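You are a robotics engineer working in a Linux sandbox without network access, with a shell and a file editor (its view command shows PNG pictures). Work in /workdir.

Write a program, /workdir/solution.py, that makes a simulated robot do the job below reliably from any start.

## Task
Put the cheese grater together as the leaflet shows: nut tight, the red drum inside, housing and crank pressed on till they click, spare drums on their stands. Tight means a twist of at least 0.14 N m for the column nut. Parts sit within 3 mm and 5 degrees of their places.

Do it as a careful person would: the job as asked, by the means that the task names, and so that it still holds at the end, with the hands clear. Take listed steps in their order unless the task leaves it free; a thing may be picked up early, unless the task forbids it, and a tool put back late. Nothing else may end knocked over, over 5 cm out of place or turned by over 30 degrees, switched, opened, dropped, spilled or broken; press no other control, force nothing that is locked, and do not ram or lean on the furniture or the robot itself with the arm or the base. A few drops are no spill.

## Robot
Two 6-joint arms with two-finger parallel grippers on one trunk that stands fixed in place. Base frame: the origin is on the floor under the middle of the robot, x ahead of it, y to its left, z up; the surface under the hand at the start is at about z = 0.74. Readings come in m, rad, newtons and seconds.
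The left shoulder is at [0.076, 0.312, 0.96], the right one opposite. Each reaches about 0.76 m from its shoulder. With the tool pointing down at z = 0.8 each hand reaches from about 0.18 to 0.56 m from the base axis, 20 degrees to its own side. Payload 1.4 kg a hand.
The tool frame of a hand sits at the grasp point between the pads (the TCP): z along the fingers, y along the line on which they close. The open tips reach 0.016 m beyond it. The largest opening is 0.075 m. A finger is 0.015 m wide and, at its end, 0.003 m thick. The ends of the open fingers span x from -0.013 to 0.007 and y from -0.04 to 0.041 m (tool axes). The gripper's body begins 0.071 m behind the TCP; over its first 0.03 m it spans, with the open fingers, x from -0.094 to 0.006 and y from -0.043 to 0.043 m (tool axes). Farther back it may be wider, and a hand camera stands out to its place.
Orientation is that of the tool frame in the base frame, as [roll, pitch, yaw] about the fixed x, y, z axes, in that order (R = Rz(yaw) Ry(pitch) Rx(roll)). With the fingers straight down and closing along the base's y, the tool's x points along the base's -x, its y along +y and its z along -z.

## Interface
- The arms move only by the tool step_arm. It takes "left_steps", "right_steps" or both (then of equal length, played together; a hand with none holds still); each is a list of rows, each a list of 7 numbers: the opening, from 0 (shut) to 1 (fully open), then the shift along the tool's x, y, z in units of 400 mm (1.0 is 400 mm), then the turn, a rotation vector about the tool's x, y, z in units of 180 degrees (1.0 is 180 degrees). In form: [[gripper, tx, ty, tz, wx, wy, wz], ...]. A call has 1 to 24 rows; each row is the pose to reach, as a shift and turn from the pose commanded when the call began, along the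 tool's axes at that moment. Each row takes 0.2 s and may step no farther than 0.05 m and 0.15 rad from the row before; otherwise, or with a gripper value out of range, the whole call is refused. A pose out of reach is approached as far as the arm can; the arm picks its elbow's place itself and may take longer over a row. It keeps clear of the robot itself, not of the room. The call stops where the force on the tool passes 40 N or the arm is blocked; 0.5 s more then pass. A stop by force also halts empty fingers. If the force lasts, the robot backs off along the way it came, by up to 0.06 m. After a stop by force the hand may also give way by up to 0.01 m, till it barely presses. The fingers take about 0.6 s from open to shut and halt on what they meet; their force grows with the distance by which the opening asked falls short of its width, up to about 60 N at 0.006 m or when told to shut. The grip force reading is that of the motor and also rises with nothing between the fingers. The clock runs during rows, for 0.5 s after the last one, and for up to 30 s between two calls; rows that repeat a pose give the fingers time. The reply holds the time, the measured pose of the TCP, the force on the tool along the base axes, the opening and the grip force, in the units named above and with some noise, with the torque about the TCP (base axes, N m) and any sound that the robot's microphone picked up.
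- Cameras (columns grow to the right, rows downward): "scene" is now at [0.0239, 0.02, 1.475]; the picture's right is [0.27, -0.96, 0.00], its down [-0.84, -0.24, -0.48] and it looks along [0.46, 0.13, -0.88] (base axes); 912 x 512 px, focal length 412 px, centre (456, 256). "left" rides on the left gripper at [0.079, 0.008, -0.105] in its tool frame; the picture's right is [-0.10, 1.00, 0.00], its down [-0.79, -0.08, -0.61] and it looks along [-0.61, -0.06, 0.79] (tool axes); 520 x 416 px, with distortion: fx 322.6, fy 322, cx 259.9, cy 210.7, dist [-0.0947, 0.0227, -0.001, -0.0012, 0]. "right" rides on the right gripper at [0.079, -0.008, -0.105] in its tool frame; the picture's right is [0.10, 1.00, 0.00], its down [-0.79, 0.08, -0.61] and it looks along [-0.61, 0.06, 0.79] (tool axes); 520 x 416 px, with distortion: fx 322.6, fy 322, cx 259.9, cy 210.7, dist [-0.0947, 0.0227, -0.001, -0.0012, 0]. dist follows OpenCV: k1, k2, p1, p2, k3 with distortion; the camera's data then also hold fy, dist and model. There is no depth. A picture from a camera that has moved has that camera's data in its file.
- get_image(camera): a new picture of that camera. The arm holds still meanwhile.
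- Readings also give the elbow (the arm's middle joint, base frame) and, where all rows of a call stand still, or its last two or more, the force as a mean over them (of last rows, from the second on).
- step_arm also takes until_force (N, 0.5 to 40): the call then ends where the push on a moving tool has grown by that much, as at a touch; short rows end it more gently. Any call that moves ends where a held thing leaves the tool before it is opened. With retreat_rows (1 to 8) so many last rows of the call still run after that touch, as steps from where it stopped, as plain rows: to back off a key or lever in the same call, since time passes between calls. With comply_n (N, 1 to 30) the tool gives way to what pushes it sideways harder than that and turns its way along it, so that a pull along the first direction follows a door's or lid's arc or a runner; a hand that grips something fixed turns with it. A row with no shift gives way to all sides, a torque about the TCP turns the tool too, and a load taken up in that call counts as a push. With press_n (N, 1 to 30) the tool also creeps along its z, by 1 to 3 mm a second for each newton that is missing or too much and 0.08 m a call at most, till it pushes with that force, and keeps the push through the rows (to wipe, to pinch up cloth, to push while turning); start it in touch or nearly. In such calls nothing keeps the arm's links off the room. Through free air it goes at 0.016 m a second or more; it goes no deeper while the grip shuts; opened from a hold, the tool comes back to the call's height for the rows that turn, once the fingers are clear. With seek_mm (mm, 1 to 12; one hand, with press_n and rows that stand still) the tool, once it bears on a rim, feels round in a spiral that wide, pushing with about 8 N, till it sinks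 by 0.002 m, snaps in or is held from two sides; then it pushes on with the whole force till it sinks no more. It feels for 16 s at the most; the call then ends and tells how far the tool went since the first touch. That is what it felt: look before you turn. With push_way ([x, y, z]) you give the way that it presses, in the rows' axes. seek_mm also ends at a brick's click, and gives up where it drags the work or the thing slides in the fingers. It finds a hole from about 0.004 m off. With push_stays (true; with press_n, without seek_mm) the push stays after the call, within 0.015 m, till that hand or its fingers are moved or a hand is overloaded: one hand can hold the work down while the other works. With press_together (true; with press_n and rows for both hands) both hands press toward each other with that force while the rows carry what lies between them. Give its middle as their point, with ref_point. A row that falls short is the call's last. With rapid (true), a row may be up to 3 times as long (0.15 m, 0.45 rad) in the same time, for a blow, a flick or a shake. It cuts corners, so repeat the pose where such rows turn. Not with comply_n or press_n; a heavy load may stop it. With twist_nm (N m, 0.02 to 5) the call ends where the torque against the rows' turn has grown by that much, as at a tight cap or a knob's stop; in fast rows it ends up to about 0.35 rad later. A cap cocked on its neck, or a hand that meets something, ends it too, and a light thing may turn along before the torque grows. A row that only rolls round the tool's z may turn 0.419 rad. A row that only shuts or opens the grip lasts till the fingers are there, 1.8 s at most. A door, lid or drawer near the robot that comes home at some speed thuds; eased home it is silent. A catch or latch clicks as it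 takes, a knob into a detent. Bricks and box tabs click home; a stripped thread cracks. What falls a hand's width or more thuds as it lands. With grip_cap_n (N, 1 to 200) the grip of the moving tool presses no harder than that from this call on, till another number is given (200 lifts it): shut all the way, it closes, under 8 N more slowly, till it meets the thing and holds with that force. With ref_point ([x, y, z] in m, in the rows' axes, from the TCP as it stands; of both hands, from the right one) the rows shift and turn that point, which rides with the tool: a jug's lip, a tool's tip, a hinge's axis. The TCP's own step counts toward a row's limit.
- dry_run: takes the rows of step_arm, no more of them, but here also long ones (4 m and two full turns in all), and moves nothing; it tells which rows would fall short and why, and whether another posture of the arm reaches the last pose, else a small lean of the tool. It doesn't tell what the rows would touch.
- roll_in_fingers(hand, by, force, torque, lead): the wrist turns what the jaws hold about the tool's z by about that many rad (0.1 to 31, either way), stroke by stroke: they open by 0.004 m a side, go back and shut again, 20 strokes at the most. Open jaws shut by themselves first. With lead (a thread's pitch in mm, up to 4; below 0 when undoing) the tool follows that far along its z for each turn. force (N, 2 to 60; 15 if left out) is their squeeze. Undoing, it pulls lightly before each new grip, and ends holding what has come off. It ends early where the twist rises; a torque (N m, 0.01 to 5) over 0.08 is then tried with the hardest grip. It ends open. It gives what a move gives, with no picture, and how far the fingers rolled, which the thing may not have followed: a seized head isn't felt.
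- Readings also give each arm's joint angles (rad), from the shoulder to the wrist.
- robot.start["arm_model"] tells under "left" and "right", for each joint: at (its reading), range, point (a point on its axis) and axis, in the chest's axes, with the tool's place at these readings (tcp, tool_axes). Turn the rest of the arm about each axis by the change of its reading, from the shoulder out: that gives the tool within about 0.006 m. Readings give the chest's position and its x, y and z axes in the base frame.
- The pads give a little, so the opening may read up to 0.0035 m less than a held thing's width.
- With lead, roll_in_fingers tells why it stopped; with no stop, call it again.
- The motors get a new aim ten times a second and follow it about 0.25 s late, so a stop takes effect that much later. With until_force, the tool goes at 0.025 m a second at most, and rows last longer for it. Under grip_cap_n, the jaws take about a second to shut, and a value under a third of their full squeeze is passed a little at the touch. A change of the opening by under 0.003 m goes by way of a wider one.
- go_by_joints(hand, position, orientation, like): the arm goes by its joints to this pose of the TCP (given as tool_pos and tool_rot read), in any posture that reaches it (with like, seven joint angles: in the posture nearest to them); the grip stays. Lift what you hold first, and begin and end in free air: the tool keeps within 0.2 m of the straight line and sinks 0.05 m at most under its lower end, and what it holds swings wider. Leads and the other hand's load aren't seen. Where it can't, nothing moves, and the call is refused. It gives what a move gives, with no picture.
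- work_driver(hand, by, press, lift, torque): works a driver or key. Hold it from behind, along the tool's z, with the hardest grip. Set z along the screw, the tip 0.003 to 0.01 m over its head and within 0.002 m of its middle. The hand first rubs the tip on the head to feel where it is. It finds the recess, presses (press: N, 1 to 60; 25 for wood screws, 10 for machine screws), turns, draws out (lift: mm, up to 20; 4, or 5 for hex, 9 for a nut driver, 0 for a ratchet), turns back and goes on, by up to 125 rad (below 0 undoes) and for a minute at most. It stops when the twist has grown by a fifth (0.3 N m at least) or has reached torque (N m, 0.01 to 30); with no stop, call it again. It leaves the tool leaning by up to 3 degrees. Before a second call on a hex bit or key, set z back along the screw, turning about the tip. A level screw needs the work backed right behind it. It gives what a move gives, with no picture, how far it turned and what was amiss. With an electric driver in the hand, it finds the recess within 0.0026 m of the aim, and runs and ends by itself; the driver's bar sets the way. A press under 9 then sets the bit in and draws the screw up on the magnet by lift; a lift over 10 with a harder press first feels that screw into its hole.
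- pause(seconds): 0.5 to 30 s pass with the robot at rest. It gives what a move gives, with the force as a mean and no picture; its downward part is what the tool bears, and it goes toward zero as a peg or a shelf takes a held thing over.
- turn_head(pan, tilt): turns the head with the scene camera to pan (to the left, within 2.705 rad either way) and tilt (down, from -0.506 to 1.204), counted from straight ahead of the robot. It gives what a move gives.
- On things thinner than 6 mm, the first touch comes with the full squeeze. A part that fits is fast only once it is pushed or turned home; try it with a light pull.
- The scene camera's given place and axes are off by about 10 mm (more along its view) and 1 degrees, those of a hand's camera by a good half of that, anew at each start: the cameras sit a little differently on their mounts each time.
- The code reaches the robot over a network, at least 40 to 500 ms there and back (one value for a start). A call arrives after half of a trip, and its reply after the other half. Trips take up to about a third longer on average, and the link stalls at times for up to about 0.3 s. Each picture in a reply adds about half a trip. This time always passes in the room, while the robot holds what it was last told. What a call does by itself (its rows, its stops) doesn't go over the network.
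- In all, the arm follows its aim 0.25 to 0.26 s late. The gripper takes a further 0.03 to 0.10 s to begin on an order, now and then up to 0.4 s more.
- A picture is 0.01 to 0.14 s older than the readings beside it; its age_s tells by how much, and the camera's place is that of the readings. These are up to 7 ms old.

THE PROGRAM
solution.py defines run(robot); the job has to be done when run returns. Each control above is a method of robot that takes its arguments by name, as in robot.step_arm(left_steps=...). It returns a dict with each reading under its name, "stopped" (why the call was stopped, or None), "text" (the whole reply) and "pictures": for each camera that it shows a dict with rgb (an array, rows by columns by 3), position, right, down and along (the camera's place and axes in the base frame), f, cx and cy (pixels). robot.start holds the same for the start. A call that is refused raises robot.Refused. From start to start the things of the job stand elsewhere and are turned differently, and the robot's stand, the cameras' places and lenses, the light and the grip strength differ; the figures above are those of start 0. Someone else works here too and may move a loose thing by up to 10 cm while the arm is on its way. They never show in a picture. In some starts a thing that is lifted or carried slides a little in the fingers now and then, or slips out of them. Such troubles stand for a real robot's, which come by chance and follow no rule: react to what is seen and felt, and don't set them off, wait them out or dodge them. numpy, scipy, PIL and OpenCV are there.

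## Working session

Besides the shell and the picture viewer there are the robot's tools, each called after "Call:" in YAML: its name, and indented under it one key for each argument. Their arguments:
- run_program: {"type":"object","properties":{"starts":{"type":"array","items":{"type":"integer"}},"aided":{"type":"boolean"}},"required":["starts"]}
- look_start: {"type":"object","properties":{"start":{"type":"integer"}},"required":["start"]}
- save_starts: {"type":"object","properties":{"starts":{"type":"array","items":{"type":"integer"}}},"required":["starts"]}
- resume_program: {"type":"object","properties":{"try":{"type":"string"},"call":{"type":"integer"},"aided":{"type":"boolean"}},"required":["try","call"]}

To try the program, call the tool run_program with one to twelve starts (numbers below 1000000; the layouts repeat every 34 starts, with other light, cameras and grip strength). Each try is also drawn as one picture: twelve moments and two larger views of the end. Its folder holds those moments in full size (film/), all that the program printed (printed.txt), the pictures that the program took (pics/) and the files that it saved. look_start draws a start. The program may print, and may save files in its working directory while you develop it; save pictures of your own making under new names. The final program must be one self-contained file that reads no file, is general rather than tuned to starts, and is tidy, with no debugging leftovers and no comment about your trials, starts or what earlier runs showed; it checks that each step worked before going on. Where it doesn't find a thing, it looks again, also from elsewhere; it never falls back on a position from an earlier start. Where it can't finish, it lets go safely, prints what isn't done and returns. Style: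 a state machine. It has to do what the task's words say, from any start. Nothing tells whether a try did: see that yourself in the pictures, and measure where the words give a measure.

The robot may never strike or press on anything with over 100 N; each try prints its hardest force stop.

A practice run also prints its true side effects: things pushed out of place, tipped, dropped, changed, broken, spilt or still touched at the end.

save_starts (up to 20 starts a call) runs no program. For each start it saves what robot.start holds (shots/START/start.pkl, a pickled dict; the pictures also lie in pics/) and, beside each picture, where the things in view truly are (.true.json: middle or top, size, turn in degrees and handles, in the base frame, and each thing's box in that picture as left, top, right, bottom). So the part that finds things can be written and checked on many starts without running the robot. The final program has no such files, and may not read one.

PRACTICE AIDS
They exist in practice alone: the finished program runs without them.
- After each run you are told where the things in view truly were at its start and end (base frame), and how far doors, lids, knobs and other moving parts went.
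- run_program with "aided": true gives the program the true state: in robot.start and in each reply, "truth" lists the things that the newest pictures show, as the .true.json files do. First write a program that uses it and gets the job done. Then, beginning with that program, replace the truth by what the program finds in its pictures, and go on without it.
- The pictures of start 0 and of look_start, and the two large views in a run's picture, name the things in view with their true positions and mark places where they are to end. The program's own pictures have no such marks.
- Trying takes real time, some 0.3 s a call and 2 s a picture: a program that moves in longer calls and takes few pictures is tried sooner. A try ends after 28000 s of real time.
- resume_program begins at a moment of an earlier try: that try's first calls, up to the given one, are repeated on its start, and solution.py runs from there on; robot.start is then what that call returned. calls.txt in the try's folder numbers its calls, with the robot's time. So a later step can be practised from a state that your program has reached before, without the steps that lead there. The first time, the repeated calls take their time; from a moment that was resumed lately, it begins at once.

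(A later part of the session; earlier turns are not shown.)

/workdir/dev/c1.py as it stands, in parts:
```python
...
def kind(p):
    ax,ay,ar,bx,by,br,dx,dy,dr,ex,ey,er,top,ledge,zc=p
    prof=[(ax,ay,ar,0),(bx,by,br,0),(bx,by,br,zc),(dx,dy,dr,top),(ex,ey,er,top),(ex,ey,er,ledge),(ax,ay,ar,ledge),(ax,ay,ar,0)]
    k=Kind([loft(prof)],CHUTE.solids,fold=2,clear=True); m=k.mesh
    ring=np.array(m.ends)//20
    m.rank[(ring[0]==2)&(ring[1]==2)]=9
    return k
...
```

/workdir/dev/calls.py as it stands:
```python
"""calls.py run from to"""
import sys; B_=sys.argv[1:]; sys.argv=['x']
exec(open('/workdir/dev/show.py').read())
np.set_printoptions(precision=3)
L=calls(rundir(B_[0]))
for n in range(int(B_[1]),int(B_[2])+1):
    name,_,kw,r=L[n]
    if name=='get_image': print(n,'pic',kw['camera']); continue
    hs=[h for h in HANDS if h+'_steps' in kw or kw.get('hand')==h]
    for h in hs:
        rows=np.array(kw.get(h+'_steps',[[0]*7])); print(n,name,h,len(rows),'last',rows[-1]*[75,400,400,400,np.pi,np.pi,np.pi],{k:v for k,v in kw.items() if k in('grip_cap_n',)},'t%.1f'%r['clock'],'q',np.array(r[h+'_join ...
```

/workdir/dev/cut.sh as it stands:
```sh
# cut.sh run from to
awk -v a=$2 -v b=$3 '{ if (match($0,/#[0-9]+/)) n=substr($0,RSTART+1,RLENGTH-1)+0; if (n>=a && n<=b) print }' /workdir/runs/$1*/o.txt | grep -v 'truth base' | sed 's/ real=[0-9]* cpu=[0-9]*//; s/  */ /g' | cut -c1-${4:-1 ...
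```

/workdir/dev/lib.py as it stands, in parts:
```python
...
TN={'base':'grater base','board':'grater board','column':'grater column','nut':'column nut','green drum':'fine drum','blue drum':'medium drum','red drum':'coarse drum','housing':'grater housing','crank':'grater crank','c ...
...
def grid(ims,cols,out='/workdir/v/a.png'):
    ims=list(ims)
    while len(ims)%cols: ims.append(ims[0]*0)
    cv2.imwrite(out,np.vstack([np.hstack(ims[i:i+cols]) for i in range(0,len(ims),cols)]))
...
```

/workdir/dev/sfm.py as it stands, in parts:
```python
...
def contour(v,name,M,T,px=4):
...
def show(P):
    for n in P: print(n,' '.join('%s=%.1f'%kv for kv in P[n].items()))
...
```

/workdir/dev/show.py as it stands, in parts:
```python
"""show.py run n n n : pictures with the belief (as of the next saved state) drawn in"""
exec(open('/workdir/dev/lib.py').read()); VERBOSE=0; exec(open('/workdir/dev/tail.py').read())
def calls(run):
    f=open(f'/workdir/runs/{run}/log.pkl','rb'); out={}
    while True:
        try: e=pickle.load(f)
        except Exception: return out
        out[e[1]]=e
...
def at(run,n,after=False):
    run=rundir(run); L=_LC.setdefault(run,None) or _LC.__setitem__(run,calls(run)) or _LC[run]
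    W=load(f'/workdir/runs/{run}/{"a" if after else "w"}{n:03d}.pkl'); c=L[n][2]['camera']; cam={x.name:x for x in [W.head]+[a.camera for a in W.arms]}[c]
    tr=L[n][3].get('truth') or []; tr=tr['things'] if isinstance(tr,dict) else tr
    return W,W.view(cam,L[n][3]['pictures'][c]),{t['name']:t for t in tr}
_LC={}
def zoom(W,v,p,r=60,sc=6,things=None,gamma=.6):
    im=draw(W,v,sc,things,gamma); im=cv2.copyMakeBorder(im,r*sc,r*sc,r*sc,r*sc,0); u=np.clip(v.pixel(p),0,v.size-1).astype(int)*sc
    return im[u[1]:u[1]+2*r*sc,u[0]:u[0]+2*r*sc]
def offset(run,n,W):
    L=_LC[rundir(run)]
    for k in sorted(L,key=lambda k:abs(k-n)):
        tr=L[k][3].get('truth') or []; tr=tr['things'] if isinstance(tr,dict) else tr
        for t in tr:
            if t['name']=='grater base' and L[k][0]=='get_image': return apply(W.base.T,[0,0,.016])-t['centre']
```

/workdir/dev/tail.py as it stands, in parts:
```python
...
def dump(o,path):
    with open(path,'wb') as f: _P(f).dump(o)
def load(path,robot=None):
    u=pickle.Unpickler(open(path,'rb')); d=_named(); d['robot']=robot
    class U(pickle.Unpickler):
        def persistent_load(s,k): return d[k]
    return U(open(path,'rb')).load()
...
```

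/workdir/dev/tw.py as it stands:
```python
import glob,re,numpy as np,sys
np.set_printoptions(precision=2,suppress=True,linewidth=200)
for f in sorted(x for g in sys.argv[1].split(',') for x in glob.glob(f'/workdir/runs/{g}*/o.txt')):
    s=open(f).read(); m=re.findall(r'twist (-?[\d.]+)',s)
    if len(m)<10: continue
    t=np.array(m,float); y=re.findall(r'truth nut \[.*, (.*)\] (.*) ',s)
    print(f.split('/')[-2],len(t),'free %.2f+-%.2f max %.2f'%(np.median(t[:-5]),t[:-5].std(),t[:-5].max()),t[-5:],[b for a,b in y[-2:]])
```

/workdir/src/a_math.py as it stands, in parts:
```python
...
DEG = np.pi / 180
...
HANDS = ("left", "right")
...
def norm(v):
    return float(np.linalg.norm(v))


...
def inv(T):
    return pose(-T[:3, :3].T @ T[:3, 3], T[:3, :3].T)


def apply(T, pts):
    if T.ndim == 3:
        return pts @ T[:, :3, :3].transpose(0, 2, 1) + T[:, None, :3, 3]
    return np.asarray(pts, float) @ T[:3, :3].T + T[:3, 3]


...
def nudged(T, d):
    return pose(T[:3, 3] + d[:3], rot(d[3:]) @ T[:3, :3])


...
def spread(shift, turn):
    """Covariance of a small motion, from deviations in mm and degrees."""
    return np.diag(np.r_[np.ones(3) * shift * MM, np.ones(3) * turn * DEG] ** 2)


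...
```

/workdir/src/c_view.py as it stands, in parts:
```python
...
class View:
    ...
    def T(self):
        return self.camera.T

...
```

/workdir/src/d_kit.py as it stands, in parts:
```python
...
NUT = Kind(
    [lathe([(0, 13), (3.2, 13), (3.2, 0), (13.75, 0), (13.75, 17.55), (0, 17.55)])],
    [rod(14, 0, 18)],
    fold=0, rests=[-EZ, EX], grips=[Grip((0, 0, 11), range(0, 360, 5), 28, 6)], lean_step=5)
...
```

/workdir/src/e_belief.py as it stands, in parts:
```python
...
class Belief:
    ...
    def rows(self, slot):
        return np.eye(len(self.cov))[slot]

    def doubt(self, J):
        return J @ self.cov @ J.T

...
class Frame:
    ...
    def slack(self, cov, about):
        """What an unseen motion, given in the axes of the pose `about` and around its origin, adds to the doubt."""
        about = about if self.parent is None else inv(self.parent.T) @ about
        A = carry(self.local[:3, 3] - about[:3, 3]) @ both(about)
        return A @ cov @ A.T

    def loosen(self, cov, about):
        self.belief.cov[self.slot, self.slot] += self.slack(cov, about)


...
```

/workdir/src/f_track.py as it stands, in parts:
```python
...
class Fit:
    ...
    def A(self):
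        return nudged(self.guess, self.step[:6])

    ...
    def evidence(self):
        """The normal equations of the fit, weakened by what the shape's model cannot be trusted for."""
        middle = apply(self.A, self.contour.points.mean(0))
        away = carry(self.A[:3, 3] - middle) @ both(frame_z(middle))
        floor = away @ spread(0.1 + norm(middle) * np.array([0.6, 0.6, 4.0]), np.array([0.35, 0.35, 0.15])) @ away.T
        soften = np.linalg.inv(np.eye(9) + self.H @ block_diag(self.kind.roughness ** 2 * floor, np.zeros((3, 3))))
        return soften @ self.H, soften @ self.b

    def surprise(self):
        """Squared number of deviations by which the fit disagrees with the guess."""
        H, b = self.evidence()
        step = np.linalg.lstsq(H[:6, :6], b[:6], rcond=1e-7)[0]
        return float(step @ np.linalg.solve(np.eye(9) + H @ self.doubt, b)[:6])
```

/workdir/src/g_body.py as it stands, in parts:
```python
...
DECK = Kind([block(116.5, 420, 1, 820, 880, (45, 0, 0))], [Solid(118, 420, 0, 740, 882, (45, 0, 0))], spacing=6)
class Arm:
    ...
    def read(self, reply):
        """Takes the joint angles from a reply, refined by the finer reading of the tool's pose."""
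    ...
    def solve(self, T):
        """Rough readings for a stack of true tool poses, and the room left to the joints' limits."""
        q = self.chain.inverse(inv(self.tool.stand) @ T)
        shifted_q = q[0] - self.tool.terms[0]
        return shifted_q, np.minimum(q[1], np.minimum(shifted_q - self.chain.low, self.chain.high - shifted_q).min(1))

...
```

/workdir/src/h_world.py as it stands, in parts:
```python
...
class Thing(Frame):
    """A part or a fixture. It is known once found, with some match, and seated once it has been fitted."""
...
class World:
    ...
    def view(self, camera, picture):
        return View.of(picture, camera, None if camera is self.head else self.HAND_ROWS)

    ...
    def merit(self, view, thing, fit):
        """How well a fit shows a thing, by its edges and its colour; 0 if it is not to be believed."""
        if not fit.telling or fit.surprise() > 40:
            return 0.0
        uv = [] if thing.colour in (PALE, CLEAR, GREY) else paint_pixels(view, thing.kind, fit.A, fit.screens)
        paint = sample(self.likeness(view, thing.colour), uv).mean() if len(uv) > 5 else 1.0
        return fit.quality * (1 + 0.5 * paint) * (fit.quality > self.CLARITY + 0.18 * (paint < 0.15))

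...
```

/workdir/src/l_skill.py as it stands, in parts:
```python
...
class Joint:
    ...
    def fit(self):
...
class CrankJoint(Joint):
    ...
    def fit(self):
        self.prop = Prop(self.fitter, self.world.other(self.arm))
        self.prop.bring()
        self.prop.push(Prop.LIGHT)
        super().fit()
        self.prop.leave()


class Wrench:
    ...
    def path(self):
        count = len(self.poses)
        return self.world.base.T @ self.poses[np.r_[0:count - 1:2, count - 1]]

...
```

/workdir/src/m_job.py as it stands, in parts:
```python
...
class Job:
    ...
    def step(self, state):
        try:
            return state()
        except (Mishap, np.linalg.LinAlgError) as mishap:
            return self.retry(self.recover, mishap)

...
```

Call:
run_program:
  starts: [67,118,69,104,77,112,102,81,163,86]
  aided: true

```text
start 67: the program ran to its end; ended at 734 s after 338 calls; force stops 0; side effects: none; picture: runs/035_start67/film.png
truly, at the start (base frame, m): grater column middle [0.441, -0.069, 0.795], turned 73.0 degrees; coarse drum middle [0.307, 0.332, 0.784], turned 4.0 degrees; fine drum middle [0.276, 0.218, 0.802], turned 170.0 degrees; medium drum middle [0.507, 0.431, 0.802], turned 77.0 degrees; feed chute middle [0.293, -0.34, 0.774], turned -167.0 degrees; catch cup middle [0.416, 0.397, 0.778], turned 130.0 degrees; column nut middle [0.457, -0.261, 0.761], turned -4.0 degrees; grater housing middle [0.448, -0.183, 0.801], turned 11.0 degrees; grater crank middle [0.299, -0.116, 0.763], turned 0.0 degrees; grater board middle [0.397, 0.112, 0.759], turned -90.0 degrees; grater base middle [0.452, 0.112, 0.768], turned -90.0 degrees
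truly, at the end (base frame, m): grater column middle [0.458, 0.057, 0.809], turned -90.0 degrees; coarse drum middle [0.418, 0.052, 0.883], turned 179.0 degrees; fine drum middle [0.497, 0.208, 0.816], turned 157.0 degrees; medium drum middle [0.497, 0.138, 0.816], turned 27.0 degrees; feed chute middle [0.417, 0.057, 0.946], turned -91.0 degrees; food pusher middle [0.418, 0.057, 0.955], turned 90.0 degrees; catch cup middle [0.418, 0.135, 0.792], turned 96.0 degrees; column nut middle [0.499, 0.056, 0.781], turned 92.0 degrees; grater housing middle [0.417, 0.054, 0.881], turned -90.0 degrees; grater crank middle [0.421, -0.012, 0.857], turned -4.0 degrees; green napkin middle [0.35, 0.783, 0.76], its own corners [[0.371, 0.768, 0.74], [0.333, 0.662, 0.741], [0.396, 0.743, 0.751], [0.332, 0.927, 0.741]], 18% lying open

start 118: the program ran to its end; ended at 741 s after 359 calls; force stops 0; side effects: none; picture: runs/035_start118/film.png
truly, at the start (base frame, m): grater column middle [0.372, -0.185, 0.795], turned -124.0 degrees; coarse drum middle [0.257, 0.282, 0.784], turned 81.0 degrees; fine drum middle [0.447, 0.462, 0.802], turned 173.0 degrees; medium drum middle [0.262, 0.154, 0.802], turned 19.0 degrees; feed chute middle [0.258, -0.358, 0.779], turned 130.0 degrees; food pusher middle [0.24, 0.527, 0.781], turned 126.0 degrees; catch cup middle [0.454, 0.315, 0.778], turned -162.0 degrees; column nut middle [0.208, -0.263, 0.761], turned -51.0 degrees; grater housing middle [0.253, -0.073, 0.801], turned 28.0 degrees; grater crank middle [0.249, -0.166, 0.763], turned 0.0 degrees; grater board middle [0.347, 0.062, 0.759], turned -90.0 degrees; grater base middle [0.402, 0.062, 0.768], turned -90.0 degrees; green napkin middle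 [0.3, 0.733, 0.76], its own corners [[0.321, 0.718, 0.74], [0.283, 0.612, 0.741], [0.346, 0.693, 0.751], [0.282, 0.877, 0.741]], 18% lying open; grater leaflet middle [0.673, 0.016, 0.873], turned -100.0 degrees; red striped towel middle [0.555, 0.682, 0.759], its own corners [[0.53, 0.769, 0.753], [0.464, 0.649, 0.741], [0.542, 0.573, 0.742], [0.728, 0.721, 0.742]], 31% lying open
truly, at the end (base frame, m): grater column middle [0.409, 0.007, 0.809], turned -90.0 degrees; coarse drum middle [0.368, 0.003, 0.883], turned 180.0 degrees; fine drum middle [0.446, 0.157, 0.816], turned 128.0 degrees; medium drum middle [0.447, 0.087, 0.816], turned -25.0 degrees; feed chute middle [0.368, 0.007, 0.946], turned 90.0 degrees; food pusher middle [0.368, 0.007, 0.955], turned 89.0 degrees; catch cup middle [0.368, 0.085, 0.792], turned 57.0 degrees; column nut middle [0.45, 0.007, 0.781], turned 5.0 degrees; grater housing middle [0.368, 0.004, 0.881], turned -90.0 degrees; grater crank middle [0.372, -0.061, 0.856], turned -3.0 degrees; green napkin middle [0.3, 0.733, 0.76], its own corners [[0.321, 0.718, 0.74], [0.283, 0.612, 0.741], [0.346, 0.693, 0.751], [0.282, 0.877, 0.741]], 18% lying open

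start 69: the program ran to its end; ended at 849 s after 343 calls; force stops 0; side effects: none; picture: runs/035_start69/film.png
truly, at the start (base frame, m): grater column middle [0.458, -0.283, 0.795], turned -90.0 degrees; coarse drum middle [0.307, 0.132, 0.784], turned 78.0 degrees; fine drum middle [0.461, 0.132, 0.802], turned 78.0 degrees; medium drum middle [0.289, 0.437, 0.767], turned 165.0 degrees; feed chute middle [0.344, -0.501, 0.779], turned 99.0 degrees; food pusher middle [0.371, 0.235, 0.793], turned 115.0 degrees; catch cup middle [0.483, 0.332, 0.778], turned 95.0 degrees; column nut middle [0.34, -0.06, 0.761], turned -116.0 degrees; grater housing middle [0.292, -0.409, 0.801], turned -165.0 degrees; grater crank middle [0.299, -0.316, 0.763], turned 0.0 degrees; green napkin middle [0.349, 0.583, 0.76], its own corners [[0.371, 0.568, 0.74], [0.333, 0.462, 0.741], [0.396, 0.543, 0.751], [0.332, 0.727, 0.741]], 18% lying open; grater board middle [0.397, -0.088, 0.759], turned -90.0 degrees; grater base middle [0.452, -0.088, 0.768], turned -90.0 degrees; red striped towel middle [0.605, 0.532, 0.759], its own corners [[0.58, 0.619, 0.753], [0.514, 0.499, 0.741], [0.592, 0.423, 0.742], [0.778, 0.571, 0.742]], 31% lying open
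truly, at the end (base frame, m): grater column middle [0.457, -0.143, 0.809], turned -90.0 degrees; coarse drum middle [0.416, -0.147, 0.883], turned -180.0 degrees; fine drum middle [0.496, 0.008, 0.816], turned 21.0 degrees; medium drum middle [0.495, -0.061, 0.816], turned -167.0 degrees; feed chute middle [0.416, -0.143, 0.946], turned 90.0 degrees; food pusher middle [0.416, -0.143, 0.955], turned 90.0 degrees; catch cup middle [0.417, -0.064, 0.792], turned -60.0 degrees; column nut middle [0.498, -0.143, 0.781], turned 132.0 degrees; grater housing middle [0.416, -0.146, 0.881], turned -90.0 degrees; grater crank middle [0.411, -0.211, 0.857], turned -178.0 degrees; green napkin middle [0.345, 0.58, 0.757], its own corners [[0.368, 0.567, 0.741], [0.328, 0.461, 0.741], [0.394, 0.537, 0.746], [0.331, 0.726, 0.741]], 19% lying open

start 104: the program ran to its end; ended at 1093 s after 577 calls; force stops 0; side effects: none; picture: runs/035_start104/film.png
truly, at the start (base frame, m): grater column middle [0.532, -0.315, 0.795], turned 136.0 degrees; coarse drum middle [0.407, 0.332, 0.784], turned 65.0 degrees; fine drum middle [0.601, 0.527, 0.802], turned -137.0 degrees; medium drum middle [0.491, 0.483, 0.802], turned 75.0 degrees; feed chute middle [0.481, -0.16, 0.779], turned -90.0 degrees; food pusher middle [0.494, 0.308, 0.793], turned -47.0 degrees; catch cup middle [0.397, 0.227, 0.778], turned 25.0 degrees; column nut middle [0.43, 0.006, 0.761], turned -134.0 degrees; grater housing middle [0.603, -0.085, 0.801], turned -79.0 degrees; grater crank middle [0.399, -0.116, 0.763], turned 0.0 degrees; grater board middle [0.497, 0.112, 0.759], turned -90.0 degrees; grater base middle [0.552, 0.112, 0.768], turned -90.0 degrees
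truly, at the end (base frame, m): grater column middle [0.562, 0.118, 0.809], turned -94.0 degrees; coarse drum middle [0.521, 0.117, 0.883], turned -175.0 degrees; fine drum middle [0.611, 0.266, 0.816], turned 159.0 degrees; medium drum middle [0.606, 0.196, 0.816], turned 149.0 degrees; feed chute middle [0.521, 0.121, 0.946], turned -93.0 degrees; food pusher middle [0.521, 0.121, 0.955], turned -94.0 degrees; catch cup middle [0.527, 0.2, 0.792], turned -105.0 degrees; column nut middle [0.603, 0.115, 0.781], turned -26.0 degrees; grater housing middle [0.521, 0.118, 0.881], turned -94.0 degrees; grater crank middle [0.516, 0.053, 0.911], turned 19.0 degrees

start 77: the program ran to its end; ended at 1284 s after 671 calls; force stops 0; side effects: none; picture: runs/035_start77/film.png
truly, at the start (base frame, m): grater column middle [0.397, -0.347, 0.795], turned 0.0 degrees; coarse drum middle [0.457, 0.232, 0.784], turned 83.0 degrees; fine drum middle [0.411, 0.531, 0.767], turned 1.0 degrees; medium drum middle [0.407, 0.356, 0.802], turned 157.0 degrees; feed chute middle [0.545, -0.393, 0.779], turned 169.0 degrees; food pusher middle [0.554, 0.258, 0.793], turned 143.0 degrees; catch cup middle [0.642, 0.227, 0.778], turned -12.0 degrees; column nut middle [0.487, -0.037, 0.761], turned 175.0 degrees; grater crank middle [0.449, -0.216, 0.763], turned 0.0 degrees; grater board middle [0.547, 0.012, 0.759], turned -90.0 degrees; grater base middle [0.602, 0.012, 0.768], turned -90.0 degrees; green napkin middle [0.5, 0.683, 0.76], its own corners [[0.521, 0.668, 0.74], [0.483, 0.562, 0.741], [0.546, 0.643, 0.751], [0.482, 0.826, 0.741]], 18% lying open
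truly, at the end (base frame, m): grater column middle [0.6, -0.044, 0.809], turned -92.0 degrees; coarse drum middle [0.559, -0.047, 0.883], turned 177.0 degrees; fine drum middle [0.644, 0.105, 0.816], turned -117.0 degrees; medium drum middle [0.642, 0.035, 0.816], turned -167.0 degrees; feed chute middle [0.559, -0.042, 0.946], turned -93.0 degrees; food pusher middle [0.559, -0.043, 0.955], turned 87.0 degrees; catch cup middle [0.562, 0.036, 0.793], turned -57.0 degrees; column nut middle [0.641, -0.046, 0.781], turned 19.0 degrees; grater housing middle [0.559, -0.045, 0.881], turned -93.0 degrees; grater crank middle [0.554, -0.111, 0.856], turned -179.0 degrees

start 112: the program ran to its end; ended at 894 s after 363 calls; force stops 0; side effects: none; picture: runs/035_start112/film.png
truly, at the start (base frame, m): grater column middle [0.426, -0.202, 0.795], turned 104.0 degrees; coarse drum middle [0.307, 0.232, 0.784], turned 71.0 degrees; fine drum middle [0.408, 0.254, 0.802], turned 11.0 degrees; medium drum middle [0.507, 0.294, 0.802], turned -49.0 degrees; feed chute middle [0.234, -0.093, 0.779], turned 25.0 degrees; food pusher middle [0.294, 0.345, 0.793], turned 144.0 degrees; catch cup middle [0.394, 0.426, 0.778], turned -132.0 degrees; column nut middle [0.339, 0.052, 0.761], turned 161.0 degrees; grater housing middle [0.469, -0.362, 0.801], turned 23.0 degrees; grater crank middle [0.299, -0.216, 0.763], turned 0.0 degrees; grater board middle [0.397, 0.012, 0.759], turned -90.0 degrees; grater base middle [0.452, 0.012, 0.768], turned -90.0 degrees; grater leaflet middle [0.686, 0.046, 0.873], turned -93.0 degrees
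truly, at the end (base frame, m): grater column middle [0.455, -0.043, 0.809], turned -90.0 degrees; coarse drum middle [0.414, -0.047, 0.883], turned 180.0 degrees; fine drum middle [0.495, 0.108, 0.816], turned -179.0 degrees; medium drum middle [0.494, 0.038, 0.816], turned -79.0 degrees; feed chute middle [0.414, -0.042, 0.946], turned -91.0 degrees; food pusher middle [0.414, -0.042, 0.955], turned 89.0 degrees; catch cup middle [0.416, 0.037, 0.792], turned 112.0 degrees; column nut middle [0.497, -0.043, 0.781], turned 121.0 degrees; grater housing middle [0.414, -0.046, 0.881], turned -90.0 degrees; grater crank middle [0.408, -0.111, 0.857], turned -179.0 degrees; green napkin middle [0.35, 0.683, 0.76], its own corners [[0.371, 0.668, 0.74], [0.333, 0.562, 0.741], [0.396, 0.643, 0.751], [0.332, 0.827, 0.741]], 18% lying open

start 102: the program ran to its end; ended at 1094 s after 470 calls; force stops 0; side effects: none; picture: runs/035_start102/film.png
truly, at the start (base frame, m): grater column middle [0.502, -0.107, 0.795], turned -9.0 degrees; coarse drum middle [0.407, 0.332, 0.784], turned 167.0 degrees; fine drum middle [0.359, 0.167, 0.802], turned 40.0 degrees; medium drum middle [0.314, 0.554, 0.795], turned 171.0 degrees; feed chute middle [0.488, -0.309, 0.779], turned -11.0 degrees; food pusher middle [0.342, 0.432, 0.793], turned 142.0 degrees; catch cup middle [0.433, 0.596, 0.766], turned 24.0 degrees; column nut middle [0.52, -0.204, 0.761], turned 131.0 degrees; grater housing middle [0.377, -0.309, 0.801], turned 104.0 degrees; grater crank middle [0.399, -0.116, 0.763], turned 0.0 degrees; grater board middle [0.497, 0.112, 0.759], turned -90.0 degrees; grater base middle [0.552, 0.112, 0.768], turned -90.0 degrees
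truly, at the end (base frame, m): grater column middle [0.558, 0.057, 0.809], turned -90.0 degrees; coarse drum middle [0.517, 0.053, 0.883], turned 180.0 degrees; fine drum middle [0.595, 0.208, 0.816], turned 92.0 degrees; medium drum middle [0.597, 0.138, 0.816], turned 74.0 degrees; feed chute middle [0.517, 0.058, 0.946], turned -90.0 degrees; food pusher middle [0.517, 0.058, 0.955], turned 90.0 degrees; catch cup middle [0.517, 0.136, 0.793], turned -56.0 degrees; column nut middle [0.598, 0.056, 0.781], turned 10.0 degrees; grater housing middle [0.517, 0.054, 0.881], turned -90.0 degrees; grater crank middle [0.519, -0.011, 0.856], turned -3.0 degrees

start 81: the program ran to its end; ended at 191 s after 89 calls; force stops 0; side effects: none; picture: runs/035_start81/film.png
truly, at the start (base frame, m): grater column middle [0.357, -0.107, 0.795], turned 118.0 degrees; coarse drum middle [0.407, 0.232, 0.784], turned 0.0 degrees; fine drum middle [0.53, 0.191, 0.802], turned 102.0 degrees; medium drum middle [0.618, 0.363, 0.802], turned 26.0 degrees; feed chute middle [0.502, -0.363, 0.779], turned 103.0 degrees; food pusher middle [0.373, 0.511, 0.764], turned 94.0 degrees; catch cup middle [0.385, 0.338, 0.778], turned 45.0 degrees; column nut middle [0.411, 0.029, 0.761], turned -55.0 degrees; grater housing middle [0.392, -0.376, 0.801], turned -34.0 degrees; grater crank middle [0.399, -0.216, 0.763], turned 0.0 degrees; green napkin middle [0.45, 0.683, 0.76], its own corners [[0.471, 0.668, 0.74], [0.433, 0.562, 0.741], [0.496, 0.643, 0.751], [0.432, 0.826, 0.741]], 18% lying open; grater board middle [0.497, 0.012, 0.759], turned -90.0 degrees; grater base middle [0.552, 0.012, 0.768], turned -90.0 degrees
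truly, at the end (base frame, m): grater column middle [0.558, -0.043, 0.809], turned -90.0 degrees; coarse drum middle [0.407, 0.232, 0.784], turned 0.0 degrees; fine drum middle [0.53, 0.191, 0.802], turned 102.0 degrees; medium drum middle [0.618, 0.363, 0.802], turned 26.0 degrees; feed chute middle [0.502, -0.363, 0.779], turned 103.0 degrees; food pusher middle [0.373, 0.511, 0.764], turned 94.0 degrees; catch cup middle [0.385, 0.338, 0.778], turned 45.0 degrees; column nut middle [0.564, -0.044, 0.781], turned -99.0 degrees; grater housing middle [0.392, -0.376, 0.801], turned -34.0 degrees; grater crank middle [0.399, -0.216, 0.763], turned 0.0 degrees; grater base middle [0.552, 0.012, 0.768], turned -90.0 degrees; grater board middle [0.497, 0.012, 0.759], turned -90.0 degrees; grater leaflet middle [0.811, 0.061, 0.873], turned -86.0 degrees; green napkin middle [0.45, 0.683, 0.76], its own corners [[0.471, 0.668, 0.74], [0.433, 0.562, 0.741], [0.496, 0.643, 0.751], [0.432, 0.826, 0.741]], 18% lying open

start 163: the program ran to its end; ended at 1220 s after 524 calls; force stops 0; side effects: none; picture: runs/035_start163/film.png
truly, at the start (base frame, m): grater column middle [0.558, -0.133, 0.795], turned -90.0 degrees; coarse drum middle [0.407, 0.282, 0.784], turned 41.0 degrees; fine drum middle [0.539, 0.25, 0.802], turned -85.0 degrees; medium drum middle [0.584, 0.447, 0.802], turned 156.0 degrees; feed chute middle [0.464, -0.362, 0.779], turned -36.0 degrees; food pusher middle [0.422, 0.159, 0.793], turned -31.0 degrees; catch cup middle [0.312, 0.242, 0.772], turned 53.0 degrees; column nut middle [0.41, 0.087, 0.761], turned 129.0 degrees; grater housing middle [0.478, -0.256, 0.801], turned 11.0 degrees; grater crank middle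 [0.399, -0.166, 0.763], turned 0.0 degrees; green napkin middle [0.45, 0.733, 0.76], its own corners [[0.471, 0.718, 0.74], [0.433, 0.612, 0.741], [0.496, 0.693, 0.751], [0.432, 0.876, 0.741]], 18% lying open; grater board middle [0.497, 0.062, 0.759], turned -90.0 degrees; grater base middle [0.552, 0.062, 0.768], turned -90.0 degrees
truly, at the end (base frame, m): grater column middle [0.55, 0.005, 0.809], turned -92.0 degrees; coarse drum middle [0.509, 0.001, 0.883], turned 176.0 degrees; fine drum middle [0.595, 0.154, 0.816], turned -108.0 degrees; medium drum middle [0.592, 0.083, 0.816], turned -144.0 degrees; feed chute middle [0.509, 0.007, 0.946], turned -93.0 degrees; food pusher middle [0.509, 0.007, 0.955], turned 87.0 degrees; catch cup middle [0.513, 0.085, 0.793], turned 45.0 degrees; column nut middle [0.591, 0.003, 0.781], turned -13.0 degrees; grater housing middle [0.509, 0.003, 0.881], turned -93.0 degrees; grater crank middle [0.508, -0.063, 0.856], turned -6.0 degrees

start 86: the program ran to its end; ended at 982 s after 419 calls; force stops 0; side effects: none; picture: runs/035_start86/film.png
truly, at the start (base frame, m): grater column middle [0.389, -0.05, 0.795], turned -47.0 degrees; coarse drum middle [0.407, 0.182, 0.784], turned 66.0 degrees; fine drum middle [0.604, 0.143, 0.802], turned -161.0 degrees; medium drum middle [0.575, 0.282, 0.802], turned 158.0 degrees; feed chute middle [0.388, -0.454, 0.779], turned -45.0 degrees; food pusher middle [0.334, 0.074, 0.793], turned 23.0 degrees; catch cup middle [0.497, 0.419, 0.766], turned 172.0 degrees; column nut middle [0.313, 0.151, 0.749], turned -100.0 degrees; grater housing middle [0.508, -0.387, 0.801], turned 12.0 degrees; grater crank middle [0.399, -0.266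, 0.763], turned 0.0 degrees; green napkin middle [0.45, 0.633, 0.76], its own corners [[0.471, 0.618, 0.74], [0.433, 0.512, 0.741], [0.496, 0.593, 0.751], [0.432, 0.776, 0.741]], 18% lying open; grater board middle [0.497, -0.038, 0.759], turned -90.0 degrees; grater base middle [0.552, -0.038, 0.768], turned -90.0 degrees
truly, at the end (base frame, m): grater column middle [0.556, -0.093, 0.809], turned -90.0 degrees; coarse drum middle [0.515, -0.098, 0.883], turned 178.0 degrees; fine drum middle [0.596, 0.057, 0.816], turned 138.0 degrees; medium drum middle [0.596, -0.013, 0.816], turned -170.0 degrees; feed chute middle [0.515, -0.093, 0.946], turned -91.0 degrees; food pusher middle [0.515, -0.093, 0.955], turned -92.0 degrees; catch cup middle [0.517, -0.015, 0.792], turned 87.0 degrees; column nut middle [0.597, -0.094, 0.781], turned 162.0 degrees; grater housing middle [0.515, -0.096, 0.881], turned -91.0 degrees; grater crank middle [0.519, -0.163, 0.857], turned -4.0 degrees
```

```bash
cd /workdir; python3 dev/sum.py | sed 's/ ([0-9.,]*) d/ d/g'; python3 dev/tw.py 035
```

```text
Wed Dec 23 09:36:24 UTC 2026
#### 035_start102
 #0 | COL#26 r40 d2 | NUT#46 r1* l32 d1 | GRE#254 l30 d1 | BLU#272 l27 d1 | HOU#290 r50 <snap> d1 | RED#315 l19 d5 | CRA#345 r1 <snap> d1 | CHU#379 r50 d3 | PUS#410 l49 d6 | CUP#434 l13* l35 d1 | #466 [#469 The grater is assembled.] t= 1092
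#### 035_start104
 #0 | COL#25 r40 d2 | NUT#45 l30 d10 | GRE#301 l40 d1 | BLU#320 l40 d1 | HOU#339 r50 <snap> d2 | RED#365 l20 d6 | CRA#394 r2 <snap> d1 | CHU#426 r51 [#437 something is in the right hand's way.] search [#457 the base is not where it was.] search l49 d6 | PUS#502 l69 d24 | CUP#553 l30 d1 | #573 [#576 The grater is assembled.] t= 1091
#### 035_start112
 #0 | COL#24 r0 d2 | NUT#42 r7 d1 | GRE#132 l0 d1 | BLU#150 l20 d1 | HOU#167 r1* r20 <snap> d2 | RED#205 l29 d6 | CRA#235 r1 <snap> d1 | CHU#270 r31 d1 | PUS#290 l40 d7 | CUP#316 l40 (2.2,3.9) (2.1,3.9) (2.1,3.9) [#334 the cup is not home.] r34 d2 | #358 [#362 The grater is assembled.] t= 891
#### 035_start118
 #0 | COL#25 r1 d4 | NUT#47 r16 d2 | GRE#137 l0 d1 | BLU#155 l0 d1 | HOU#172 l20 <snap> d1 | RED#196 l20 d6 | CRA#226 r8* r2 <snap> d1 | CHU#280 r2* l21 d1 | PUS#315 l30 d6 | CUP#337 l40 d1 | #355 [#358 The grater is assembled.] t= 739
#### 035_start163
 #0 | COL#25 r30 d2 | NUT#45 r39 d1 | GRE#295 l30 d1 | BLU#317 l39 d1 | HOU#334 r0* r40 <snap> d2 | RED#373 l20 d5 | CRA#401 r1 r0 <snap> d1 | CHU#457 r39 d1 | PUS#477 l50 d6 | CUP#502 l47 d1 | #520 [#523 The grater is assembled.] t= 1217
#### 035_start67
 #0 | COL#24 r10* l1 d2 | NUT#58 r24 d1 | GRE#150 l0 d1 | BLU#170 l0 d1 | HOU#187 r30 <snap> d2 | RED#210 l20 d5 | CRA#240 r1 <snap> d1 | CHU#272 r26 d1 | PUS#290 l17 (3.7,2.8) d6 | CUP#317 l40 d1 | #334 [#337 The grater is assembled.] t= 732
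#### 035_start69
 #0 | COL#24 r1 d2 | NUT#42 r2 d1 | GRE#126 l20 d1 | BLU#146 l33 (9.7,0.3) d1 | HOU#166 r10 <snap> d1 | RED#187 l34 d6 | CRA#217 r1 <snap> d1 | CHU#249 r19 d1 | PUS#268 r70 d6 | CUP#294 l40 (2.0,3.7) (1.9,3.7) (1.9,3.7) [#314 the cup is not home.] r34 d2 | #338 [#342 The grater is assembled.] t= 847
#### 035_start77
 #0 | COL#24 r1* r30 d2 | NUT#58 r52 d5 | GRE#424 l3* l43 d2 | BLU#463 l60 d1 | HOU#482 r30* r40 <snap> d2 | RED#522 l19 d5 | CRA#550 r2 <snap> d1 | CHU#584 r8* r40 d1 | PUS#619 l69 d6 | CUP#647 l40 d1 | #667 [#670 The grater is assembled.] t= 1282
#### 035_start81
 #0 | COL#24 r30 d4 | NUT#55 r29 [#75 the fingers do not find the nut on its stud.] (7.6,6.2) [#84 the nut is not home.] [#89 no hand can take the nut to its place.] !!AttributeError: 'NoneType' object has no attribute 'arm' t= 191
#### 035_start86
 #0 | COL#23 r10 d2 | NUT#43 r20 d2 | GRE#145 l39 d1 | BLU#165 l60 d2 | HOU#185 r10* r30 <stop#212> [#209 stopped in row 7 (right hand): the held thing left the tool.] search l12 <snap> d3 | RED#249 l30 (3.0,1.1) d7 | CRA#284 r2 <snap> d1 | CHU#317 r30 d1 | PUS#339 r70 d6 | CUP#370 l40 (2.1,3.5) (2.1,3.7) (2.1,3.7) [#390 the cup is not home.] r44 d2 | #414 [#418 The grater is assembled.] t= 980
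035_start102 77 free 0.08+-0.02 max 0.13 [0.13 0.39 0.41 0.44 0.5 ] ['14.0', '10.0']
035_start104 89 free 0.08+-0.02 max 0.12 [0.18 0.37 0.37 0.39 0.45] ['-19.0', '-22.0']
035_start112 25 free 0.08+-0.03 max 0.11 [0.18 0.34 0.3  0.29 0.29] ['124.0', '121.0']
035_start118 24 free 0.05+-0.03 max 0.10 [0.04 0.39 0.31 0.31 0.27] ['9.0', '5.0']
035_start163 102 free 0.06+-0.03 max 0.13 [0.08 0.37 0.45 0.37 0.5 ] ['0.0', '-13.0']
035_start67 25 free 0.06+-0.02 max 0.11 [0.1  0.4  0.3  0.31 0.35] ['93.0', '92.0']
035_start69 25 free 0.06+-0.02 max 0.09 [0.09 0.34 0.32 0.3  0.29] ['133.0', '132.0']
035_start77 150 free 0.07+-0.02 max 0.12 [0.1  0.23 0.23 0.27 0.25] ['22.0', '19.0']
035_start86 28 free 0.09+-0.03 max 0.15 [0.08 0.23 0.36 0.5  0.36] ['163.0', '162.0']
```

```bash
cd /workdir; bash dev/cut.sh 035_start81 33 89 | grep -v "^==.*\(plan\|pick\|carry\)"
```

```text
 #33 pic right
 column True q0.69 n472 s2 d[ 0.5 0.8 1.4 -0.2 0. 0.1] err [-0. -0. 2.2] tilt 0.7/0
 #36 pic right
 column True q0.77 n472 s3 d[ 0.2 0.5 0.1 -0.8 -0.3 -0.2] err [-0. 1.3 0.1] tilt 0.6/1
== #36 t=106 real=225 mem=185,cpu=50 fit column
 #40 pic right
 column True q0.76 n472 s0 d[ 0. 0.3 -0.2 -0.2 -0. -0.1] err [-0.6 0.5 1. ] tilt 0.3/1
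 > to 6 #41 h 16.0 [ 1.3 0.5 16. ] [ 0.3 -0.4 0. ] F [-3.8, -1.9, 4.4] w 0.0294
 > to 6 #45 h 16.4 [ 1.3 0.3 16.4] [ 0.2 -0.4 0.1] F [1.8, 0.3, 4.4] w 0.0294
 #47 pic right
 column True q0.77 n472 s0 d[-0. 0.2 -0.1 -0.1 -0.1 -0. ] err [0.2 0.3 0.2] tilt 0.3/1
 #49 pic left
 column True q0.78 n344 s7 d[-0.6 0. -0.6 -0.9 0.1 -0.1] err [-0.6 0.1 -0.1] tilt 0.5/1
 > to 6 #50 h 7.5 [ 0.6 -0.7 7.5] [-0. -0.1 -0.1] F [1.1, -0.2, 1.0] w 0.0294
 > to -4 #51 h 1.5 [0.6 0.5 1.5] [ 0.1 -0.4 -0. ] F [1.5, 0.3, 4.1] w 0.0294
== #53 t=129 real=255 mem=185,cpu=52 verify column
 #54 pic right
 column True q0.74 n430 s1 d[-0.3 0.1 -1.9 0.5 -0. -0.2] err [-0.3 0.5 0.8] tilt 0.6/1
 misfit 2.3 mm 0.6 deg in base [55.9 6.8 16.2]
 truth column [0.558, -0.044, 0.81] -90.0 1
== #54 t=129 real=257 mem=185,cpu=53 choose column
 #55 pic scene
== #55 t=129 real=259 mem=185,cpu=53 inspect nut
 #58 pic left
 find nut False 1.37 
 nut True q0.88 n66 s0 d[-0. 0. -0. -0.1 -0.2 0.1] err [-2.1 0.5 1.2] tilt 1.3/0
 find nut True 1.31 err [-2.1 0.5 1.2] tilt 1.3/0
 plan right tilt 29 at [ 2.1 -5.7 19.1] w 0.028 seat True cost 1.9
 #61 pic right
 nut True q0.90 n95 s10 d[-1.3 -1.1 2.9 -1.4 0.1 1. ] err [-1.6 2.1 -0.2] tilt 1.1/0
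 #66 pic right
 nut True q0.84 n76 s7 d[ 0.8 1. 1.3 1.1 0.4 -0.4] err [-2.3 2.2 0.3] tilt 0.8/1
 #68 pic right
 nut True q0.68 n79 s6 d[ 0. -0.1 -0.6 -0.5 0.3 -0.8] err [ 1.1 0.8 -1.6] tilt 1.0/2
== #68 t=159 real=289 mem=185,cpu=58 fit nut
 #72 pic right
 nut True q0.64 n77 s9 d[-0.6 -1.3 8.7 0.1 -0.1 0.1] err [ 8.1 2.2 -5.1] tilt 0.6/2
 > to 2 #73 h 5.9 [2.1 1.3 5.9] [ 0.2 -0.6 0.1] F [-4.0, -2.4, 1.3] w 0.0267
== #75 t=167 real=297 mem=185,cpu=58 tighten nut
 #77 pic right
 nut False q0.34 n80 s11 d[ 0.2 2.2 -0.8 0.4 0. -0.2] err [ 8.1 9.3 -4.9] tilt 0.0/32
 height 3.0 False
 truth nut [0.59, -0.05, 0.789] -144.0 32
 twist 0.05
PRINT Trouble: the fingers do not find the nut on its stud.
== #82 t=178 real=309 mem=185,cpu=59 recover nut
== #84 t=181 real=311 mem=185,cpu=59 verify nut
 #85 pic right
 #87 pic right
 nut False q0.44 n49 s4 d[-7.8 -3. 12.7 2.9 2. -1.6] err [34. 2.6 3.1] tilt 0.0/0
 #89 pic right
 nut True q0.70 n40 s13 d[ 1.3 -7.8 -6.1 3.3 -2.6 4.7] err [28. 0.6 -3.8] tilt 6.2/0
 misfit 7.6 mm 6.2 deg in base [56.8 39.7 16.5]
 truth nut [0.564, -0.044, 0.781] -99.0 0
PRINT Trouble: the nut is not home.
PRINT Trouble: no hand can take the nut to its place.
== #89 t=191 real=341 mem=185,cpu=83 recover nut
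== #89 t=191 real=341 mem=185,cpu=83 verify nut
Traceback (most recent call last):
 File "solution.py", line 2700, in drive
 name=state.__name__; state=job.step(state) if hasattr(job,'step') else state()
 ~~~~~~~~^^^^^^^
 File "solution.py", line 2408, in step
 return state()
 File "solution.py", line 2536, in verify
 world, part, arm, seen = self.world, self.part, self.transfer.arm, False
 ^^^^^^^^^^^^^^^^^
AttributeError: 'NoneType' object has no attribute 'arm'
```

```bash
cd /workdir; cat > dev/zz.py <<'E'
"""zz.py run part n n n (suffix b=before, r=raw): zoomed overlays"""
import sys; A=sys.argv[1:]; sys.argv=['x']
exec(open('/workdir/dev/show.py').read())
ims=[]
for a in A[2:]:
    W,v,tr=at(A[0],int(a.rstrip('br')),not a.endswith('b')); p=W.parts.get(A[1],W.base)
    ims.append(zoom(W,v,p.middle,*((70,3) if p.kind is NUT else (110,2)),[W.leaflet] if a.endswith('r') else None,.6))
grid(ims,3)
E
python3 dev/zz.py 035_start81 nut 66 68 72b 72 72r 77r; python3 dev/calls.py 035_start81 67 73
```

```text
67 step_arm right 17 last [   0.     146.257 -168.96   -85.08     0.81    -0.071    1.348] {} t158.9 q [0.45  1.114 0.826 0.674 1.613 0.159] w 0.0267  
68 pic right
69 step_arm right 3 last [ 0.     5.921 -4.724  7.834  0.006  0.025  0.028] {} t160.8 q [0.442 1.15  0.787 0.689 1.613 0.175] w 0.0267  
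70 step_arm right 1 last [ 0.    -0.441 -0.474  0.728  0.001 -0.003 -0.002] {} t161.6 q [0.44  1.159 0.77  0.695 1.613 0.175] w 0.0267  
71 step_arm right 1 last [  0.    -12.634   1.463 -12.086  -0.006  -0.034  -0.001] {} t162.4 q [0.438 1.145 0.799 0.672 1.614 0.173] w 0.0267  
72 pic right
73 step_arm right 6 last [ 0.    22.567 -0.095 15.735 -0.001  0.027 -0.011] {} t164.6 q [0.442 1.11  0.895 0.609 1.613 0.169] w 0.0267  
```

View /workdir/v/a.png

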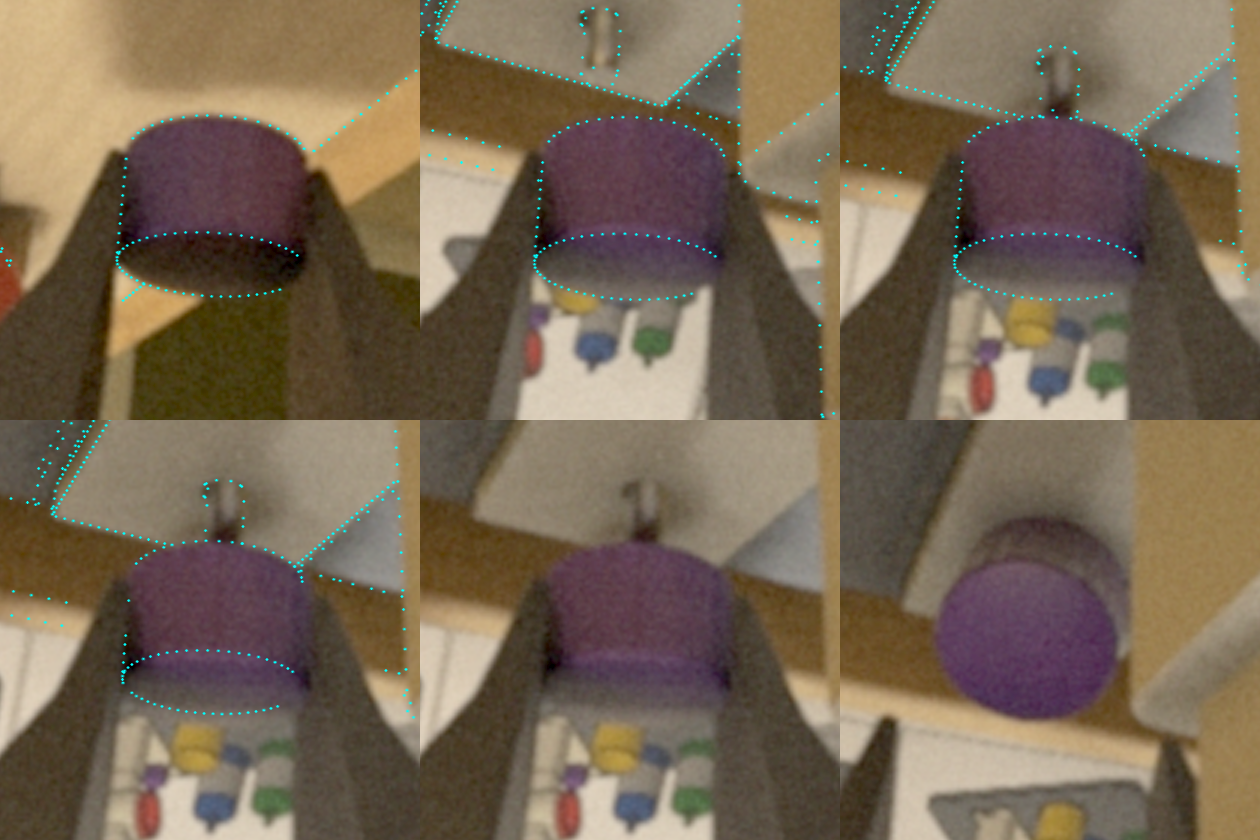

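```bash
cd /workdir; cat > dev/t44.py <<'E'
"""in-hand hypotheses vs truth"""
import sys; A=sys.argv[1:]; sys.argv=['x']
exec(open('/workdir/dev/show.py').read())
out=[]
for r in sorted(x for g in A[0].split(',') for x in glob.glob(f'/workdir/runs/{g}*'))[int(A[1])::2]:
    run=os.path.basename(r); _LC.clear(); L=_LC[run]=calls(run)
    for n in L:
        if L[n][0]!='get_image' or L[n][2]['camera']=='scene' or not os.path.exists(f'{r}/a{n:03d}.pkl'): continue
        W=load(f'{r}/w{n:03d}.pkl'); i=HANDS.index(L[n][2]['camera']); arm=W.arms[i]; p=arm.load
        if p is None or not arm.holding: continue
        tr=L[n][3].get('truth') or []; tr=tr['things'] if isinstance(tr,dict) else tr; e={t['name']:t for t in tr}.get(TN[p.name])
        if not e: continue
        if not hasattr(W,'deck'): W.deck=Thing(W.belief,'deck',DECK)
        Wa=load(f'{r}/a{n:03d}.pkl'); arm.camera.cast=Wa.arms[i].camera.cast; v=W.view(arm.camera,L[n][3]['pictures'][arm.hand])
        true=apply(inv(Wa.arms[i].camera.T),e['centre']+offset(run,n,Wa))
        slips=[spread(s*np.array([1,.1,1]),s*np.array([.1,1.2,.1])) for s in (.5,3,8)]; p.loosen(slips[0],arm.tool.T); rows=[]
        for s in [0*slips[0]]+slips[1:]:
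            f,J=W.fit(v,p,p,p.slack(s,arm.tool.T))
            if not f.visible: break
            H,b=f.evidence(); step=f.doubt@np.linalg.solve(np.eye(9)+H@f.doubt,b); P=nudged(f.guess,step[:6])
            rows.append(dict(q=f.quality,m=W.merit(v,p,f),s=f.surprise(),n=f.contour.count,d=(apply(P,p.kind.mesh.middle)-apply(f.guess,p.kind.mesh.middle))*1e3,r=norm(step[3:6])/DEG,e=(apply(P,p.kind.mesh.middle)-true)*1e3,t=np.arccos((Wa.arms[i].camera.T@P)[2,2])/DEG-e['tilt']))
        if len(rows)==3: out.append((run,n,p.name,rows))
pickle.dump(out,open(f'/tmp/inhand{A[1]}.pkl','wb'))
E
time (OMP_NUM_THREADS=1 python3 dev/t44.py 033,034,035 0 & OMP_NUM_THREADS=1 python3 dev/t44.py 033,034,035 1; wait)
cat > dev/t45.py <<'E'
import pickle,numpy as np
np.set_printoptions(precision=1,suppress=True,linewidth=200); N=np.linalg.norm
D=sorted(sum([pickle.load(open(f'/tmp/inhand{k}.pkl','rb')) for k in (0,1)],[]),key=lambda d:d[:2]); print(len(D))
for run,n,p,R in D:
    k=np.argmax([r['m']-.03*i for i,r in enumerate(R)])
    if k and N(R[k]['d']-R[0]['d'])>2 or N(R[0]['e'])>7: print(run[:3]+run[9:],n,p[:6],' | '.join('q%.2f m%.2f s%.0f d%.1f e%.1f'%(r['q'],r['m'],r['s'],N(r['d']),N(r['e'])) for r in R))
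E
python3 dev/t45.py
```

```text
940
03379 180 green  q0.35 m0.00 s11 d1.0 e8.7 | q0.79 m0.96 s6 d7.6 e0.8 | q0.79 m0.96 s1 d7.7 e0.7
03389 290 pusher q0.62 m0.72 s1 d0.1 e1.4 | q0.74 m0.87 s1 d2.4 e1.6 | q0.74 m0.87 s0 d2.5 e1.7
034123 288 pusher q0.61 m0.71 s2 d0.2 e2.1 | q0.70 m0.82 s2 d2.3 e0.6 | q0.70 m0.82 s1 d2.3 e0.6
03460 254 crank q0.61 m0.87 s11 d0.5 e1.7 | q0.62 m0.89 s8 d0.8 e1.4 | q0.73 m1.00 s12 d5.7 e3.7
03466 443 chute q0.76 m1.14 s1 d0.5 e8.2 | q0.76 m1.14 s1 d0.6 e8.1 | q0.76 m1.14 s0 d0.6 e8.1
03467 67 nut q0.84 m1.01 s5 d2.1 e53.3 | q0.85 m1.03 s3 d2.5 e53.6 | q0.86 m1.03 s2 d2.7 e53.8
03467 69 nut q0.89 m1.07 s2 d1.0 e54.7 | q0.90 m1.08 s1 d1.6 e55.2 | q0.89 m1.07 s0 d1.8 e55.3
03467 71 nut q0.86 m1.04 s1 d0.3 e53.6 | q0.85 m1.03 s1 d0.5 e53.4 | q0.85 m1.03 s1 d0.5 e53.4
03467 247 blue d q0.79 m0.98 s2 d1.2 e16.6 | q0.79 m0.98 s1 d1.3 e16.7 | q0.79 m0.98 s0 d1.3 e16.7
035104 437 chute q0.82 m1.23 s0 d0.1 e65.0 | q0.82 m1.23 s0 d0.2 e65.0 | q0.83 m1.24 s0 d0.2 e64.9
035104 441 chute q0.81 m1.22 s1 d0.1 e65.5 | q0.81 m1.21 s0 d0.1 e65.5 | q0.81 m1.21 s0 d0.1 e65.5
035104 447 chute q0.83 m1.25 s0 d0.1 e60.8 | q0.83 m1.25 s0 d0.0 e60.8 | q0.83 m1.25 s0 d0.1 e60.8
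035163 489 pusher q0.77 m0.79 s2 d0.9 e3.8 | q0.84 m0.86 s2 d3.3 e2.1 | q0.83 m0.86 s0 d3.6 e2.0
03577 454 green  q0.45 m0.54 s10 d0.9 e4.7 | q0.83 m1.02 s6 d4.1 e1.2 | q0.83 m1.02 s3 d4.1 e1.2
03581 72 nut q0.57 m0.75 s1 d0.2 e0.8 | q0.64 m0.87 s9 d8.5 e8.2 | q0.65 m0.87 s2 d9.5 e9.2
real	3m18.977s
user	5m25.098s
sys	0m3.236s
```

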